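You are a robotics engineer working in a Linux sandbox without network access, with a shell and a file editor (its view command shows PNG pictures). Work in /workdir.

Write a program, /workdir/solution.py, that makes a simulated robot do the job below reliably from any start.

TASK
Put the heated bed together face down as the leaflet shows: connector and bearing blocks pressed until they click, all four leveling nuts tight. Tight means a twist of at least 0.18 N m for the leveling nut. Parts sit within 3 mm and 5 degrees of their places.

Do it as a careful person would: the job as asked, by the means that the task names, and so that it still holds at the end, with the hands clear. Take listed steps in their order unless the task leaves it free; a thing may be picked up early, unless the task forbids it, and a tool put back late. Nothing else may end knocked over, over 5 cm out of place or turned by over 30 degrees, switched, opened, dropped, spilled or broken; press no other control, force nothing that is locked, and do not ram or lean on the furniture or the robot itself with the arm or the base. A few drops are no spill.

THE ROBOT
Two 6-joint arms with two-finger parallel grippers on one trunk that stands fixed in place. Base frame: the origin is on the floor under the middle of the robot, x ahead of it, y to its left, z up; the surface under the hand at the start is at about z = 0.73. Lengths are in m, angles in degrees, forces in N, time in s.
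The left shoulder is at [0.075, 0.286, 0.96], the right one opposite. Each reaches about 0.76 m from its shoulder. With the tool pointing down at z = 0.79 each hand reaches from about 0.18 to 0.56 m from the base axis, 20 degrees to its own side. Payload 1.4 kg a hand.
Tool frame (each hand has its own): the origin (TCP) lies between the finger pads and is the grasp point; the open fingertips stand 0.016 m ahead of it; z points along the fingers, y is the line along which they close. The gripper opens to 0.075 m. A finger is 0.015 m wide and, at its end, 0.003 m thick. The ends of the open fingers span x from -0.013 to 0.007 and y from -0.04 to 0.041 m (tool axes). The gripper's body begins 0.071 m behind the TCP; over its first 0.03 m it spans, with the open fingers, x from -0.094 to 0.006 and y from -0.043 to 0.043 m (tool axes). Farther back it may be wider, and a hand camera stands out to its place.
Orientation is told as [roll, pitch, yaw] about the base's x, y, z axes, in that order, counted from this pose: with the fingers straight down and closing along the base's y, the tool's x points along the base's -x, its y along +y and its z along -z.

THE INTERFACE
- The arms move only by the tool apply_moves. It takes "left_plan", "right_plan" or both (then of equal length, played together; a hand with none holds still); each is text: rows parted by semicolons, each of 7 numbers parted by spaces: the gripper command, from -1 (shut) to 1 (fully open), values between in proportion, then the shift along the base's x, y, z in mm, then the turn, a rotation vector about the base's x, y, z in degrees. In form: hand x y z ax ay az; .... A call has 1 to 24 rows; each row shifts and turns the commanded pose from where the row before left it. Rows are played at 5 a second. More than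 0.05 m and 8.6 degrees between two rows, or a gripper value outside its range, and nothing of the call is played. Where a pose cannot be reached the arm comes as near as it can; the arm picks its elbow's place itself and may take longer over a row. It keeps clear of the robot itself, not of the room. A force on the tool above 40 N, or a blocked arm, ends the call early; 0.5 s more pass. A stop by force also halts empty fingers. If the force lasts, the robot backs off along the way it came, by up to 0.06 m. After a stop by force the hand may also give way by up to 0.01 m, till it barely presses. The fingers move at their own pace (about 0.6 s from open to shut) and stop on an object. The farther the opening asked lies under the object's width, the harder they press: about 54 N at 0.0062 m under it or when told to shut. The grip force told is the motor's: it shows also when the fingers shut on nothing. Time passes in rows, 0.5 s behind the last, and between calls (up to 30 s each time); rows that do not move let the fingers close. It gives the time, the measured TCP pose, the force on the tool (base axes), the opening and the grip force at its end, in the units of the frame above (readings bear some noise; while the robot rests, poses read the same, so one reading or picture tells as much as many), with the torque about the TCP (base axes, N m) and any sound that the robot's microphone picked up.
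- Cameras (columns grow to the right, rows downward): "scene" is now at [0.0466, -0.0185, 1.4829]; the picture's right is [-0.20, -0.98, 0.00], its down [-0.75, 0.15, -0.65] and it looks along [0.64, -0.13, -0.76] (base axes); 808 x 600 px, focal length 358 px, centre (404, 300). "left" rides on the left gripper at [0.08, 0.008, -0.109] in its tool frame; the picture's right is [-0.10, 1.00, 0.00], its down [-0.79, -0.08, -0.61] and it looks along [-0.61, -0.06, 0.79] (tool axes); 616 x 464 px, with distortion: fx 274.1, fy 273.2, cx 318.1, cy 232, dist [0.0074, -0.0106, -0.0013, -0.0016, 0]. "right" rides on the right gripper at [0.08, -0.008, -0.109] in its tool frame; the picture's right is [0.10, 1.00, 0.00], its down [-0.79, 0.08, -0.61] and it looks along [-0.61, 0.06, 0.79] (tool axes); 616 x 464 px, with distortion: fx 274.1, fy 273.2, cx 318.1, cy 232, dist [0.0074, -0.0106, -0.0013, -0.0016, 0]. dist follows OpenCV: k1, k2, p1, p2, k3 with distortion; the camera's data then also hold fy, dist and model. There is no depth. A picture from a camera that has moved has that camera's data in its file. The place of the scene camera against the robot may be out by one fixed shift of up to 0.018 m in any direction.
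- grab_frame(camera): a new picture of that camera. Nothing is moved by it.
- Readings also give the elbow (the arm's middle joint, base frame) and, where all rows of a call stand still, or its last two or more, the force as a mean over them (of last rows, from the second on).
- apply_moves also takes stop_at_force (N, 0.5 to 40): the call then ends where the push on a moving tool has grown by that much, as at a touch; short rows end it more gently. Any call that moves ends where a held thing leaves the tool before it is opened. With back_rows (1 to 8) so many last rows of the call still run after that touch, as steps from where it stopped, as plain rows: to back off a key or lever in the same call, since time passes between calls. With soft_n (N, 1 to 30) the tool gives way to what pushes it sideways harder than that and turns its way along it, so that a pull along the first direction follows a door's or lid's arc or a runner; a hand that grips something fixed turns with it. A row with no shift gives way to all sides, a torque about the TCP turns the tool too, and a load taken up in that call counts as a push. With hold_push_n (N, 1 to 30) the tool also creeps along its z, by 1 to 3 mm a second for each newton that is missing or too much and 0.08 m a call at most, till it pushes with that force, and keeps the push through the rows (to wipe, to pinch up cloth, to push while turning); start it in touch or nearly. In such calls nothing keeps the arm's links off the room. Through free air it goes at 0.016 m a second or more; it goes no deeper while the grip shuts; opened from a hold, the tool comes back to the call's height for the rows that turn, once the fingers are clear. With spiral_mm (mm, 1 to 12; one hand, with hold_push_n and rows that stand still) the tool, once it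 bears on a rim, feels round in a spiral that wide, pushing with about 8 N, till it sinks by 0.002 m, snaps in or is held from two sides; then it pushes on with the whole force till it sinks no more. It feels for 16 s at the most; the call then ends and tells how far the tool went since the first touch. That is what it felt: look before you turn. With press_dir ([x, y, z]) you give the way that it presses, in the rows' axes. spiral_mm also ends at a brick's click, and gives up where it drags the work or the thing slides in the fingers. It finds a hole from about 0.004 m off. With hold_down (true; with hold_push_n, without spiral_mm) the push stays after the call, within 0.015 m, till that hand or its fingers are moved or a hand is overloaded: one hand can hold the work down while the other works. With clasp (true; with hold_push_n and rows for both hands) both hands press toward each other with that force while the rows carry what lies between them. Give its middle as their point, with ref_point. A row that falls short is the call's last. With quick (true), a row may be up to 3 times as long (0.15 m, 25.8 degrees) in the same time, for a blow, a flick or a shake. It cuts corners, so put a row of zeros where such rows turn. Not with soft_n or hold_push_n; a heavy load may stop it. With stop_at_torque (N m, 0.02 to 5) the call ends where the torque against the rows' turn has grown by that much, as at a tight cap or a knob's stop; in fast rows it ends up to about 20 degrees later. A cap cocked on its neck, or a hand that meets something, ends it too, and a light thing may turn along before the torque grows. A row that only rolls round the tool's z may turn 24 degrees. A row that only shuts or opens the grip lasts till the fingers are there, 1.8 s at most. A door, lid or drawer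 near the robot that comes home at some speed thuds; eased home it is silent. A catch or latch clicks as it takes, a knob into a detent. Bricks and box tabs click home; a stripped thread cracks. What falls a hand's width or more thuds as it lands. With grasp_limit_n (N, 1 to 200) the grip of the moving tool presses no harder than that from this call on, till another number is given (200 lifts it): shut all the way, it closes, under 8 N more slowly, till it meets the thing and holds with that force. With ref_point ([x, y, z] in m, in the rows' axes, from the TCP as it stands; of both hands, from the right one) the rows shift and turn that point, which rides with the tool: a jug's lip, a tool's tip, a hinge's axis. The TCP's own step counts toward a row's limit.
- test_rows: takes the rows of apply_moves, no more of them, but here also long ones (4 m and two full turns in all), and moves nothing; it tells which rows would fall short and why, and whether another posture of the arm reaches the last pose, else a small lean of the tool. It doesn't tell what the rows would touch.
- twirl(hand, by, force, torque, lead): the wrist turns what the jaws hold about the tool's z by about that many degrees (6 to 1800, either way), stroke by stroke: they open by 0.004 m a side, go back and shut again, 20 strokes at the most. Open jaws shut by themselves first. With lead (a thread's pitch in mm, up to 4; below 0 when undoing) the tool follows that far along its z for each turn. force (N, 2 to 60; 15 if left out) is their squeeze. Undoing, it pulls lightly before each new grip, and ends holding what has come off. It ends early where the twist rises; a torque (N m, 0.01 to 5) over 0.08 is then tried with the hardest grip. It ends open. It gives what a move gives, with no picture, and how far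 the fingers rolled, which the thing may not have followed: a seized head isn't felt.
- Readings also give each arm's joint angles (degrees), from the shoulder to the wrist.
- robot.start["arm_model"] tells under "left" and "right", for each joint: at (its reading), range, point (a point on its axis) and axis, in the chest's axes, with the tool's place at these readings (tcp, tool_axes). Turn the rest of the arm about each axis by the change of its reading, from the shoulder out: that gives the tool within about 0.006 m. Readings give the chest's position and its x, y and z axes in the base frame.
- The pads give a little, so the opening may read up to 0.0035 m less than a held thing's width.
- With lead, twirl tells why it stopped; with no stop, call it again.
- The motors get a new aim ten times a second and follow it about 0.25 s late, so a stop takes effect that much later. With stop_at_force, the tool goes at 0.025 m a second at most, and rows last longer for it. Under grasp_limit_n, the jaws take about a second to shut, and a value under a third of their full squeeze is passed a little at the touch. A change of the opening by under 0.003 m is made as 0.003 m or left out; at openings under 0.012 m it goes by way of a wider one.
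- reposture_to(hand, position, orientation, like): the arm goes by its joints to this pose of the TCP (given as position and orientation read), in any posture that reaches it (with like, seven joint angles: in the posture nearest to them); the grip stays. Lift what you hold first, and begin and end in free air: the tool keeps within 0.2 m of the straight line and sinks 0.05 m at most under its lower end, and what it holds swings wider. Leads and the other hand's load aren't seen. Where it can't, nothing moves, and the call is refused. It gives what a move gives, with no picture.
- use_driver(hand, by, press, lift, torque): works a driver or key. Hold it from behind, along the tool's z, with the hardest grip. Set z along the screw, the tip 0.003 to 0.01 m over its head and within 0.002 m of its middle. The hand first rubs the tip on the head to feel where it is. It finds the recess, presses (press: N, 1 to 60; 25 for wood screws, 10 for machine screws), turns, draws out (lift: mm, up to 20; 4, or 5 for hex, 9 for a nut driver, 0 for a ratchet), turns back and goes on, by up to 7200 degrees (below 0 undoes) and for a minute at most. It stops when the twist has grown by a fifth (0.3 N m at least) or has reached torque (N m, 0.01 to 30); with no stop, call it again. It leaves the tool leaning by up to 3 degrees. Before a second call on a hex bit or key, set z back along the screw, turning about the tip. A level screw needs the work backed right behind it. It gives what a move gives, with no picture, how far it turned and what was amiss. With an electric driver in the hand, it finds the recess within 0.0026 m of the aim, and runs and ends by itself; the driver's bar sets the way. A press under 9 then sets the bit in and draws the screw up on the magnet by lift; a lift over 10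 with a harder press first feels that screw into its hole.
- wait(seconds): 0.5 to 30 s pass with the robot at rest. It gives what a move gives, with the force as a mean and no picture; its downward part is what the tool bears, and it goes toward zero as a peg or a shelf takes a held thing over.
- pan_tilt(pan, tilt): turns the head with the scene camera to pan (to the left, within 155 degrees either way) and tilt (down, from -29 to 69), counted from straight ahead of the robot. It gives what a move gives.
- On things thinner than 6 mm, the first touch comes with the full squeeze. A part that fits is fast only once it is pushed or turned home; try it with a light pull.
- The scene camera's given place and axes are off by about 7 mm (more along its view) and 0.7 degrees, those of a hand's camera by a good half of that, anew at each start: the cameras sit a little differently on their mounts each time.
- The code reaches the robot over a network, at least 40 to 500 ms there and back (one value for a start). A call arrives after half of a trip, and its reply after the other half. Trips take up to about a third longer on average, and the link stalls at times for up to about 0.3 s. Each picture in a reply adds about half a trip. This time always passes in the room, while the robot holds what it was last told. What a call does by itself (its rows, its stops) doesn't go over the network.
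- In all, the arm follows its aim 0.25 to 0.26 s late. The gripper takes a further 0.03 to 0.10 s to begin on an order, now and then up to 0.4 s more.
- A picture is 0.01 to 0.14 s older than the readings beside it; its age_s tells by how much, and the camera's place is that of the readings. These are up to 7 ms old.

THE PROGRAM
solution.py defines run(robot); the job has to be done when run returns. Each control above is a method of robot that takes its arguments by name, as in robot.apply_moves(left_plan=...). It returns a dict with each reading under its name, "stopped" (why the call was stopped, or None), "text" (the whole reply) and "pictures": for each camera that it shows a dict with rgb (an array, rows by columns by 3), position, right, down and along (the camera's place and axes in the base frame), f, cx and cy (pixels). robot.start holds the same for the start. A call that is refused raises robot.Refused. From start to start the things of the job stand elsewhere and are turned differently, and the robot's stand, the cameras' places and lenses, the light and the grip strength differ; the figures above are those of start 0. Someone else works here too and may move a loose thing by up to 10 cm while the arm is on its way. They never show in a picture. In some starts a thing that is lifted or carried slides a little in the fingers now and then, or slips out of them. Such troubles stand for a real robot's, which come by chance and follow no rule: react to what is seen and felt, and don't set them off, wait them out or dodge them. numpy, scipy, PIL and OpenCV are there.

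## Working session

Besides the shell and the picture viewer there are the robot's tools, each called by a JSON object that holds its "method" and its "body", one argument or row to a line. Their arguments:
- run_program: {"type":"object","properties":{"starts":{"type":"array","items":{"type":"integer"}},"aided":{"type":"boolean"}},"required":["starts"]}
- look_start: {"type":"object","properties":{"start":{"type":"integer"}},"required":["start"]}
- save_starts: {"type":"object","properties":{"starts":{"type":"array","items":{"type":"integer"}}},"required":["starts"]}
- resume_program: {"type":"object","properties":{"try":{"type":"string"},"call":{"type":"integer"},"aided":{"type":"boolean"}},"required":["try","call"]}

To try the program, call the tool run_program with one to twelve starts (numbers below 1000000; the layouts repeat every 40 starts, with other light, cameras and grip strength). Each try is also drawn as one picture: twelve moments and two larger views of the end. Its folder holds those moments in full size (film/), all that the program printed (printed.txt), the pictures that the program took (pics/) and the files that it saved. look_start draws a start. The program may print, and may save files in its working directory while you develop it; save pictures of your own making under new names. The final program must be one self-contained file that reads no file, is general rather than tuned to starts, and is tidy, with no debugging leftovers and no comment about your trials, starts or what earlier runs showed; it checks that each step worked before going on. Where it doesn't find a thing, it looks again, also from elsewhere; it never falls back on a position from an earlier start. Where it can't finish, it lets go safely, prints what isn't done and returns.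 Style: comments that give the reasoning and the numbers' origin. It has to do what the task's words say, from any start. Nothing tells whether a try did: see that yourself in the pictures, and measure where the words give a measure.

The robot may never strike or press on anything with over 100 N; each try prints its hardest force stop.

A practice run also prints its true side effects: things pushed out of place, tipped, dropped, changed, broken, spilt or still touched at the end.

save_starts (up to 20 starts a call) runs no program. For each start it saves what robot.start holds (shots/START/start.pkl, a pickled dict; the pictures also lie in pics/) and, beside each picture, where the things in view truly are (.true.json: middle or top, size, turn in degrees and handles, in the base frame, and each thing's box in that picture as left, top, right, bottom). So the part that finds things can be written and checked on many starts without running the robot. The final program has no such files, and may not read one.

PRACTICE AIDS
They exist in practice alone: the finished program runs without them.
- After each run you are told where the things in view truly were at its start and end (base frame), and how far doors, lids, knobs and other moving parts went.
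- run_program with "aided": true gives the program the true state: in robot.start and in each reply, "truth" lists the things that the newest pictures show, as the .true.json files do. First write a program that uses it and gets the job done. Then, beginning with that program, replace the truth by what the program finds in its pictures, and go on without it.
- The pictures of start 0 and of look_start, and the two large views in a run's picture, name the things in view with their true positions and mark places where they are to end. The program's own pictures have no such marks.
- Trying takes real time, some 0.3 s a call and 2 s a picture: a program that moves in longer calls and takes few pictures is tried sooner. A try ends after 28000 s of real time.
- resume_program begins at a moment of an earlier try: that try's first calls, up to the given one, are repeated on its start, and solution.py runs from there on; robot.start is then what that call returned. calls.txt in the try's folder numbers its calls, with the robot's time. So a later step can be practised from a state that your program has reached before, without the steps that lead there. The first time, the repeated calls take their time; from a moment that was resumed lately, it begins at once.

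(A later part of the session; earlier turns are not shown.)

```bash
cd /workdir && ls -la src dev && cat build.py && wc -l src/*
```

```text
dev:
total 168
drwxr-xr-x  3 agent agent  4096 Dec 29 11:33 .
drwxr-xr-x 10 agent agent  4096 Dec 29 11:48 ..
drwxr-xr-x  2 agent agent  4096 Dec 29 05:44 __pycache__
-rw-r--r--  1 agent agent  1523 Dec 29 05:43 bot0.py
-rw-r--r--  1 agent agent  1663 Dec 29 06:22 collect.py
-rw-r--r--  1 agent agent   738 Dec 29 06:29 data.py
-rw-r--r--  1 agent agent  2405 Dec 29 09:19 exp0.py
-rw-r--r--  1 agent agent  2566 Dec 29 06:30 expA.py
-rw-r--r--  1 agent agent   916 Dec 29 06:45 expB.py
-rw-r--r--  1 agent agent  1281 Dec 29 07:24 expC.py
-rw-r--r--  1 agent agent  3587 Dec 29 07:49 expD.py
-rw-r--r--  1 agent agent  1531 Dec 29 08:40 expE.py
-rw-r--r--  1 agent agent  1519 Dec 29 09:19 expF.py
-rw-r--r--  1 agent agent  1612 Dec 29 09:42 expG.py
-rw-r--r--  1 agent agent  1626 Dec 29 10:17 expH.py
-rw-r--r--  1 agent agent  3545 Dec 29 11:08 expI.py
-rw-r--r--  1 agent agent  1717 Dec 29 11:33 expJ.py
-rw-r--r--  1 agent agent  1850 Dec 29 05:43 kin.py
-rw-r--r--  1 agent agent 81359 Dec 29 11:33 lib.py
-rw-r--r--  1 agent agent  1371 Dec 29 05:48 plot.py
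-rw-r--r--  1 agent agent  3600 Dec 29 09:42 tools.py
-rw-r--r--  1 agent agent  4460 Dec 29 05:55 vis0.py

src:
total 124
drwxr-xr-x  2 agent agent  4096 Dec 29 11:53 .
drwxr-xr-x 10 agent agent  4096 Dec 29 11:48 ..
-rw-r--r--  1 agent agent  6906 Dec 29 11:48 10_geometry.py
-rw-r--r--  1 agent agent  6496 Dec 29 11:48 15_parts.py
-rw-r--r--  1 agent agent  4913 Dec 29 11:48 17_camera.py
-rw-r--r--  1 agent agent 16420 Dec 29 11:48 20_arm.py
-rw-r--r--  1 agent agent 11475 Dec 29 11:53 30_plate.py
-rw-r--r--  1 agent agent 14099 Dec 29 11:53 40_finding.py
-rw-r--r--  1 agent agent  4719 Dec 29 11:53 50_moves.py
-rw-r--r--  1 agent agent  8683 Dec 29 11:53 60_cell.py
-rw-r--r--  1 agent agent  3837 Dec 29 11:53 65_survey.py
-rw-r--r--  1 agent agent 11247 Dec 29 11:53 70_grasps.py
-rw-r--r--  1 agent agent  7026 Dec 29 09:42 75_handling.py
"""build.py final -> solution.py without lines marked #D;  build.py a b -> with them and dev/a.py, dev/b.py appended."""
import sys,glob,re
s=''.join(open(f).read() for f in sorted(glob.glob('/workdir/src/*.py')))
clean=''.join(l for l in s.splitlines(True) if not l.rstrip().endswith('#D'))
open('/workdir/dev/lib.py','w').write(clean)
if sys.argv[1:]==['final']: s=clean
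else:
    for d in sys.argv[1:]: s+='\n\n'+open(f'/workdir/dev/{d}.py').read()
compile(s,'solution.py','exec'); compile(clean,'clean','exec'); open('/workdir/solution.py','w').write(s); print('built',len(s.splitlines()),'lines; long:',[i+1 for i,l in enumerate(clean.splitlines()) if len(l)>120])
  184 src/10_geometry.py
  116 src/15_parts.py
  105 src/17_camera.py
  295 src/20_arm.py
  197 src/30_plate.py
  251 src/40_finding.py
  109 src/50_moves.py
  167 src/60_cell.py
   73 src/65_survey.py
  188 src/70_grasps.py
  147 src/75_handling.py
 1832 total
```

```bash
cd /workdir && cat src/0*.py src/10_*.py src/15_*.py src/17_*.py
```

```text
import functools
import itertools
import math
import re

import cv2
import numpy as np
from scipy.spatial import ConvexHull

MM = 1e-3
rad, deg = np.radians, np.degrees
UP = np.array([0.0, 0.0, 1.0])


class Trouble(Exception):
    """A step did not work out; the text says which and why."""


# ---------------------------------------------------------------------------
# Poses. A pose is a 4 x 4 matrix; a small motion is (shift, rotation vector).
# ---------------------------------------------------------------------------

def rot_x(a):
    c, s = math.cos(a), math.sin(a)
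    return np.array([[1, 0, 0], [0, c, -s], [0, s, c]])


def rot_y(a):
    c, s = math.cos(a), math.sin(a)
    return np.array([[c, 0, s], [0, 1, 0], [-s, 0, c]])


def rot_z(a):
    c, s = math.cos(a), math.sin(a)
    return np.array([[c, -s, 0], [s, c, 0], [0, 0, 1]])


def rot(vector):
    return cv2.Rodrigues(np.array(vector, float))[0]


def rotvec(R):
    v = 0.5 * np.array([R[2, 1] - R[1, 2], R[0, 2] - R[2, 0], R[1, 0] - R[0, 1]])
    s, c = norm(v), 0.5 * (R[0, 0] + R[1, 1] + R[2, 2] - 1)
    if s < 1e-4:
        return v if c > 0 else cv2.Rodrigues(np.array(R))[0].ravel()
    return v * (math.atan2(s, c) / s)


def norm(v):
    return math.sqrt(np.dot(v, v))


def unit(v):
    return v / (np.linalg.norm(v, axis=-1, keepdims=True) + 1e-12)


def pose(R=None, p=(0, 0, 0)):
    T = np.eye(4)
    if R is not None:
        T[:3, :3] = R
    T[:3, 3] = p
    return T


def inverse(T):
    return pose(T[:3, :3].T, -T[:3, :3].T @ T[:3, 3])


def apply(T, points):
    return np.asarray(points) @ T[:3, :3].T + T[:3, 3]


def shifted(T, shift):
    T = np.array(T)
    T[..., :3, 3] += shift
    return T


def turned(T, R, centre):
    """T after the rotation R about that point."""
    return pose(R, centre - R @ centre) @ T


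def moved(T, step):
    """T after a small motion about its own origin, given in the outer axes."""
    return pose(rot(step[3:]) @ T[:3, :3], T[:3, 3] + step[:3])


def difference(T, start):
    """The motion that takes start to T (the inverse of moved)."""
    return np.concatenate([T[:3, 3] - start[:3, 3], rotvec(T[:3, :3] @ start[:3, :3].T)])


def heading(T):
    return math.atan2(T[1, 0], T[0, 0])


def angle_between(a, b):
    return math.acos(min(1.0, max(-1.0, np.dot(a, b) / (norm(a) * norm(b)))))


def turn_onto(a, b):
    """The shortest rotation that takes direction a to direction b."""
    return rot(unit(np.cross(a, b)) * angle_between(a, b))


# ---------------------------------------------------------------------------
# Shapes: unions of convex solids, with the edges that a picture shows of them.
# ---------------------------------------------------------------------------

class Shape:
    """All sizes in mm. boxes: (x0, x1, y0, y1, z0, z1); rods: upright cylinders (x, y, r, z0, z1);
    rings and lines: drawn on a face, as (centre, r, axis) and (start, end). step: between edge points."""

    def __init__(self, boxes=(), rods=(), rings=(), lines=(), step=1.5):
        self.rods, self.step = np.array(rods, float).reshape(-1, 5) * MM, step * MM
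        circle = np.array([(math.cos(a), math.sin(a)) for a in np.arange(16) * np.pi / 8])
        solids = [list(itertools.product(b[:2], b[2:4], b[4:])) for b in boxes]
        solids += [[(x + r * c, y + r * s, z) for c, s in circle for z in ends] for x, y, r, *ends in rods]
        self.solids = [np.array(s, float) * MM for s in solids]
        self.corners = np.vstack(self.solids)
        self.centre = 0.5 * (self.corners.min(0) + self.corners.max(0))
        self.radius = np.linalg.norm(self.corners - self.centre, axis=1).max()
        planes = [np.unique(ConvexHull(s).equations.round(7), axis=0) for s in self.solids]
        most = max(map(len, planes))
        self.planes = np.array([p[np.arange(most) % len(p)] for p in planes])
        samples = [self.box_edges(np.reshape(b, (3, 2)) * MM) for b in boxes]
        circles = [((x, y, z), r, 2) for x, y, r, *ends in rods for z in ends] + list(rings)
        samples += [self.circle(np.array(c) * MM, r * MM, axis) for c, r, axis in circles]
        for a, b in np.array(lines) * MM:
            samples += [np.r_[a + unit(b - a) * t, unit(b - a)] for t in self.spread(0, norm(b - a))]
        self.points, self.tangents = np.hsplit(np.vstack(samples), 2)

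    def spread(self, a, b):
        n = max(1, int((b - a) / self.step + 0.3))
        return a + (b - a) * (np.arange(n) + 0.5) / n

    def box_edges(self, box):
        """Points and tangents on a box's edges, where the whole shape really has a crease."""
        out = []
        for along in range(3):
            u, v = (along + 1) % 3, (along + 2) % 3
            for a, b in itertools.product(box[u], box[v]):
                t = self.spread(*box[along])
                rows = np.zeros((len(t), 6))
                rows[:, along], rows[:, u], rows[:, v], rows[:, 3 + along] = t, a, b, 1
                filled = sum(self.distance(rows[:, :3] + 0.2 * MM * (i * np.eye(3)[u] + j * np.eye(3)[v])) < 0
                             for i in (-1, 1) for j in (-1, 1))
                out.append(rows[filled % 2 == 1])
        return np.vstack(out)

    def circle(self, centre, r, axis):
        n = max(14, int(2 * np.pi * r / self.step))
        a = np.arange(n)[:, None] * 2 * np.pi / n
        u, v = np.eye(3)[(axis + 1) % 3], np.eye(3)[(axis + 2) % 3]
        return np.hstack([centre + r * (np.cos(a) * u + np.sin(a) * v), np.cos(a) * v - np.sin(a) * u])

    def edges(self, eye):
        """The fixed edges and the outlines of the rods as seen from eye."""
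        points, tangents = [self.points], [self.tangents]
        for x, y, r, z0, z1 in self.rods:
            towards = math.atan2(eye[1] - y, eye[0] - x)
            half = math.acos(min(1.0, r / max(1e-6, math.hypot(eye[0] - x, eye[1] - y))))
            z = self.spread(z0, z1)
            for a in (towards - half, towards + half):
                points.append(np.c_[np.full(len(z), x + r * math.cos(a)), np.full(len(z), y + r * math.sin(a)), z])
                tangents.append(np.tile(UP, (len(z), 1)))
        return np.vstack(points), np.vstack(tangents)

    def heights(self, points):
        return self.planes[..., :3] @ np.transpose(points) + self.planes[..., 3:]

    def distance(self, points):
        """How far points lie outside the shape (a little less off its corners); below 0 inside."""
        return self.heights(points).max(1).min(0)

    def hides(self, points, eye, grow):
        """Whether the shape, grown by that much, stands between the points and the eye."""
        a, b = self.heights(points) - grow, self.heights([eye]) - grow
        cut = a / np.where(np.abs(a - b) < 1e-12, 1e-12, a - b)
        enters = np.where(a > 0, np.where(b > 0, 2.0, cut), 0.0).max(1)
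        leaves = np.where((a <= 0) & (b > 0), cut, 1.0).min(1)
        return (enters < leaves).any(0)


# ---------------------------------------------------------------------------
# The things of the job, in mm, measured by fitting edges in close-up pictures.
# A part's origin is under its middle (the relief's: under its stud hole), as it
# stands in the assembly. The plate's origin is the middle of its upper face,
# with the socket towards +y. The board's +y points away from the robot.
# ---------------------------------------------------------------------------

# Heights are counted from the plate, which the cameras measure best; the table is "at about 0.73".
TABLE_Z, BOARD_Z, PLATE_Z = 0.730, 0.742, 0.748
STUDS = [(-55, 55), (55, 55), (55, -55), (-55, -55)]
SOCKET = (5, 60)
BOARD = Shape([(-350, 350, -150, 150, -12, 0)], step=20)
BOARD_HALF = BOARD.corners[:, :2].max(0)
PLATE = Shape([(-75, 75, -75, 75, -6, 0), (-5.75, 15.75, 53, 67, 0, 7.3)],
              [(x, y, 2.7, 0, 31) for x, y in STUDS] + [(-32, 55, 2.5, 0, 7)], step=4)
# The leaflet leans back from a foot 60 mm behind the board.
LEAFLET = Shape([(-350, 350, 200, 400, -12, 80), (-350, 350, 240, 400, -12, 260)], step=100)
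# The two rails on which the carriage waits, in its axes.
RAILS = Shape([(x - 5, x + 5, -32, 32, -9, -0.5) for x in (-29, 29)], step=20)


class Kind:
    """A kind of part. rests: the ways it can lie, as turns from upright. period: the turn about its upright
    after which it looks the same, 0 if it is round. spot: its radius as a spot of colour on the table.
    holds: where it can be pinched: the turn of the closing line from its y, its width there, and points in
    the middle between the pads, each with a cost for being a poorer one."""

    def __init__(self, name, count, shape, rests, period, spot, holds):
        self.name, self.count, self.shape, self.period, self.spot = name, count, shape, rad(period), spot * MM
        self.rests, self.holds = [rot(rad(r)) for r in rests], holds


def spacer_shape(height):
    return Shape(rods=[(0, 0, 8, 0, height)], rings=[((0, 0, z), 2.8, 2) for z in (0, height)])


UPRIGHT, OVER, ON_X, ON_Y = (0, 0, 0), (180, 0, 0), (0, 90, 0), (90, 0, 0)
RELIEF = Kind("strain relief", 1,
              Shape([(-9, 32, -8, 8, 0, 4.8), (13.6, 30.5, 8, 38, 0, 4), (13.6, 16, 8, 38, 0, 13),
                     (28.1, 30.5, 8, 38, 0, 13)],
                    rings=[((x, 0, z), 2.8, 2) for x in (0, 23) for z in (0, 4.8)], step=2),
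              [UPRIGHT, (0, 100, 0), (153, 0, 0), OVER, ON_Y, (-90, 0, 0)], 360, 18,
              [(90, 16.9, {(22, 17, 8): 0, (22, 23, 8): 0.3, (22, 30, 7): 1}),
               (0, 16, {(-2, 0, 5): 0.5, (2, 0, 5): 0.5})])
CONNECTOR = Kind("connector", 1,
                 Shape([(-9, 9, -6, 6, 7, 20), (-7.85, 7.85, -4.5, 4.5, 0, 7)],
                       rings=[((x, 0, 20), 1.8, 2) for x in (-4.2, 4.2)], step=1.3),
                 [UPRIGHT, OVER, ON_X, ON_Y], 180, 11,
                 [(0, 12, {(0, 0, 15): 0}), (90, 18, {(0, 0, 15): 0, (0, -2.5, 14): 0.4, (0, 2.5, 14): 0.4})])
SHORT_SPACER = Kind("short spacer", 1, spacer_shape(13), [UPRIGHT, ON_Y], 0, 9, [(0, 16, {(0, 0, 7.5): 0})])
TALL_SPACER = Kind("tall spacer", 3, spacer_shape(18), [UPRIGHT, ON_Y], 0, 10,
                   [(0, 16, {(0, 0, 9): 0, (0, 0, 12): 0.1})])
CARRIAGE = Kind("carriage", 1,
                Shape([(44, 66, -66, 66, 0, 4), (-66, -44, -66, 66, 0, 4), (-44, 44, -22, 22, 0, 4)],
                      [(x, y, 2, 4, 10) for x in (-22, 22) for y in (-10, 10)],
                      [((x, y, 4), 2.9, 2) for x, y in STUDS], step=4),
                [UPRIGHT], 180, 0,
                [(0, 44, {(0, 0, 3): 0}), (90, 22, {(x, y, 3): 1.5 for x in (-55, 55) for y in (-42, 42)})])
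SEAM = [(13, 16, 6), (-13, 16, 6), (-13, -16, 6), (13, -16, 6)]
BLOCK = Kind("bearing block", 2,
             Shape([(-13, 13, -16, 16, 0, 25)], rings=[((0, y, 16), r, 1) for y in (-16.4, 16.4) for r in (4, 7.5)],
                   lines=list(zip(SEAM, SEAM[1:] + SEAM[:1])), step=2),
             [UPRIGHT, OVER, ON_X, ON_Y], 180, 17, [(0, 32, {(0, 0, 14): 0}), (90, 26, {(0, 0, 14): 0})])
NUT = Kind("leveling nut", 4,
           Shape(rods=[(0, 0, 19, 3, 12.4), (0, 0, 7, 0, 3)], rings=[((0, 0, 12.6), r, 2) for r in (2.5, 4.9)], step=2),
           [UPRIGHT, OVER, ON_Y], 0, 19, [(0, 38, {(0, 0, 7.7): 0, (0, 0, 9.5): 0.4})])
KINDS = (RELIEF, CONNECTOR, SHORT_SPACER, TALL_SPACER, CARRIAGE, BLOCK, NUT)


class Part:
    def __init__(self, kind, T):
        self.kind, self.pose = kind, T

    @property
    def centre(self):
        return apply(self.pose, self.kind.shape.centre)


def lowest(kind, T):
    return apply(T, kind.shape.corners)[:, 2].min()


def highest(kind, T):
    return apply(T, kind.shape.corners)[:, 2].max()


def finger(opening, side):
    """The corners of one finger, in mm: 3 mm thick at its tip, 26 mm at its root on the camera's side."""
    return np.array([(x, side * (opening / MM / 2 + y), z) for x, z, thick in
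                     ((6.5, 16, 3), (-7, 16, 3), (6.5, -58, 26), (-94, -58, 9)) for y in (0, thick)])


@functools.lru_cache(None)
def gripper_points(opening_mm):
    """Points on the skin of the hand, close together near the fingertips; and for each, how far it has to keep
    from things beside it and below it. That grows by 4 in 100 from the tips, for a lean of 2 degrees, and
    beyond the fingers also makes up for the gaps between the points."""
    points = []
    for side in (1, -1):
        corners = finger(opening_mm * MM, side)
        for z in (16, 13, 10, 6, 2, -3, -9, -16, -24, -34, -46, -58):
            share = (16 - z) / 74
            near = corners[0:2] + share * (corners[4:6] - corners[0:2])
            far = corners[2:4] + share * (corners[6:8] - corners[2:4])
            points += [a + t * (b - a) for a, b in zip(near, far) for t in np.linspace(0, 1, 3 + int(6 * share))]
    on_fingers = len(points)
    points += itertools.product(np.linspace(-94, 6, 5), np.linspace(-45, 45, 4), (-62, -101))  # body
    points += itertools.product((-76, -12), (-32, 32), (-140, -200))                           # wrist
    camera = rot_y(rad(-38))  # a 30 mm cube behind the lens, which sits 8 mm to one side or the other
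    points += [camera @ p + (80, 0, -109) for p in itertools.product((-16, 16), (-25, 0, 25), (1, -32))]
    points = np.array(points, float)
    lean = 0.04 * np.maximum(np.hypot(points[:, 0], points[:, 2] - 16) - 7, 0)
    beyond = np.arange(len(points)) >= on_fingers
    return points * MM, (lean + 8 * beyond) * MM, (1.2 + lean + 2 * beyond) * MM


# ---------------------------------------------------------------------------
# Pictures.
# ---------------------------------------------------------------------------

def sample(image, pixels, smooth=cv2.INTER_LINEAR):
    """The image's values at an array of pixels of any shape."""
    flat = np.asarray(pixels, np.float32).reshape(-1, 2)
    padded = np.resize(flat, (len(flat) // 1024 + 1, 1024, 2)) if len(flat) > 1024 else flat[None]
    if not len(flat):
        return np.zeros(np.shape(pixels)[:-1] + image.shape[2:], image.dtype)
    values = cv2.remap(image, padded, None, smooth, borderMode=cv2.BORDER_REPLICATE)
    return values.reshape((-1,) + image.shape[2:])[:len(flat)].reshape(np.shape(pixels)[:-1] + image.shape[2:])


def blurred(image, sigma):
    return cv2.GaussianBlur(image, (0, 0), sigma)


def ramp(value, zero, one):
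    return np.clip((value - zero) / (one - zero), 0, 1)


class View:
    """A picture, its lens, and the camera's pose (x right, y down, z along the view)."""

    def __init__(self, picture):
        self.picture = np.asarray(picture["rgb"], np.uint8)
        self.focal = np.array([picture["f"], picture.get("fy", picture["f"])])
        self.centre = np.array([picture["cx"], picture["cy"]]) - 0.5  # pixel 0 is centred on 0.5 there
        self.distortion = picture.get("dist", (0, 0, 0, 0, 0))
        u, _, v = np.linalg.svd(np.array([picture["right"], picture["down"], picture["along"]]).T)
        self.pose = pose(u @ v, picture["position"])
        self.free = np.zeros(self.picture.shape[:2], np.uint8)  # 1 where neither border nor finger is
        self.free[3:-3, 3:-3] = 1

    @property
    @functools.lru_cache(3)  # keeping these for every picture would take a great deal of memory
    def rgb(self):
        return self.picture.astype(np.float32)

    @property
    def eye(self):
        return self.pose[:3, 3]

    def lens(self, local):
        """Pixels of points given in the camera's axes. Points far off to the side stay outside the picture."""
        depth = np.maximum(local[..., 2], 1e-4)
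        x, y = np.clip(local[..., 0] / depth, -1.7, 1.7), np.clip(local[..., 1] / depth, -1.7, 1.7)
        k1, k2, p1, p2, k3 = self.distortion
        rr = x * x + y * y
        k = 1 + rr * (k1 + rr * (k2 + rr * k3))
        return np.stack([x * k + 2 * p1 * x * y + p2 * (rr + 2 * x * x),
                         y * k + 2 * p2 * x * y + p1 * (rr + 2 * y * y)], -1) * self.focal + self.centre

    def project(self, points):
        return self.lens((np.asarray(points) - self.eye) @ self.pose[:3, :3])

    def shows(self, pixels):
        return sample(self.free, pixels, cv2.INTER_NEAREST) > 0

    def pixel_size(self, point):
        return norm(point - self.eye) / self.focal[0]

    def cover(self, points, margin):
        """Marks the outline of a convex solid, with a margin in pixels, as hiding what is behind it."""
        hull = cv2.convexHull(self.project(points).round().astype(np.int32))
        cv2.fillConvexPoly(self.free, hull, 0)
        cv2.polylines(self.free, [hull], True, 0, 2 * margin + 1)

    def greenness(self):
        """About 0.2 to 0.5 on the board, about 0 on all that is black, grey or white."""
        r, g, b = cv2.split(blurred(self.rgb, 0.8))
        return (g - np.maximum(r, b)) / (g + 10)

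    @property
    @functools.lru_cache(3)
    def colours(self):
        """log(red / green), log(blue / green) and log(brightness), each less the board's own, which takes
        out the colour cast and the exposure. Grey comes to lie at 0.45, 0.22."""
        r, g, b = cv2.split(np.log(blurred(self.rgb, 0.7) + 5))
        channels, board = (r - g, b - g, np.maximum(np.maximum(r, g), b)), self.greenness() > 0.12
        if board.sum() < 500:
            return channels[0] + 0.45, channels[1] + 0.22, channels[2] - math.log(120)
        # The cutting mat is darker and less red than the board, hence a little above the median.
        return [c - np.float32(np.percentile(c[board][::7], share)) for c, share in zip(channels, (60, 55, 60))]

    def tint(self, kind):
        """For each pixel, 0 to 1: how far it has this kind's colour."""
        red, blue, light = self.colours
        if kind is RELIEF:
            return ramp(blue - 0.3 * red, 0.3, 0.6)
        if kind is SHORT_SPACER:
            return ramp(red, 0.85, 1.3) * ramp(blue + 0.15 * red, -0.2, 0.1)
        if kind is TALL_SPACER:
            return ramp(red, 0.45, 0.75) * ramp(blue + 0.15 * red, -0.08, -0.35)
        if kind is BLOCK:
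            return ramp(blue - 0.15 * red, -0.1, -0.22) * ramp(red, 0.35, 0.15)
        grey = ramp(red, 0.15, 0.32) * ramp(red, 1.0, 0.75) * ramp(blue, 0.6, 0.42)
        if kind is NUT:
            return grey * ramp(light, 0.25, -0.25)
        if kind is CARRIAGE:
            return grey * ramp(light, -0.6, -0.3)
        return grey * ramp(blue, -0.05, 0.08) * ramp(light, 0.0, 0.4)cat: 'src/0*.py': No such file or directory
```

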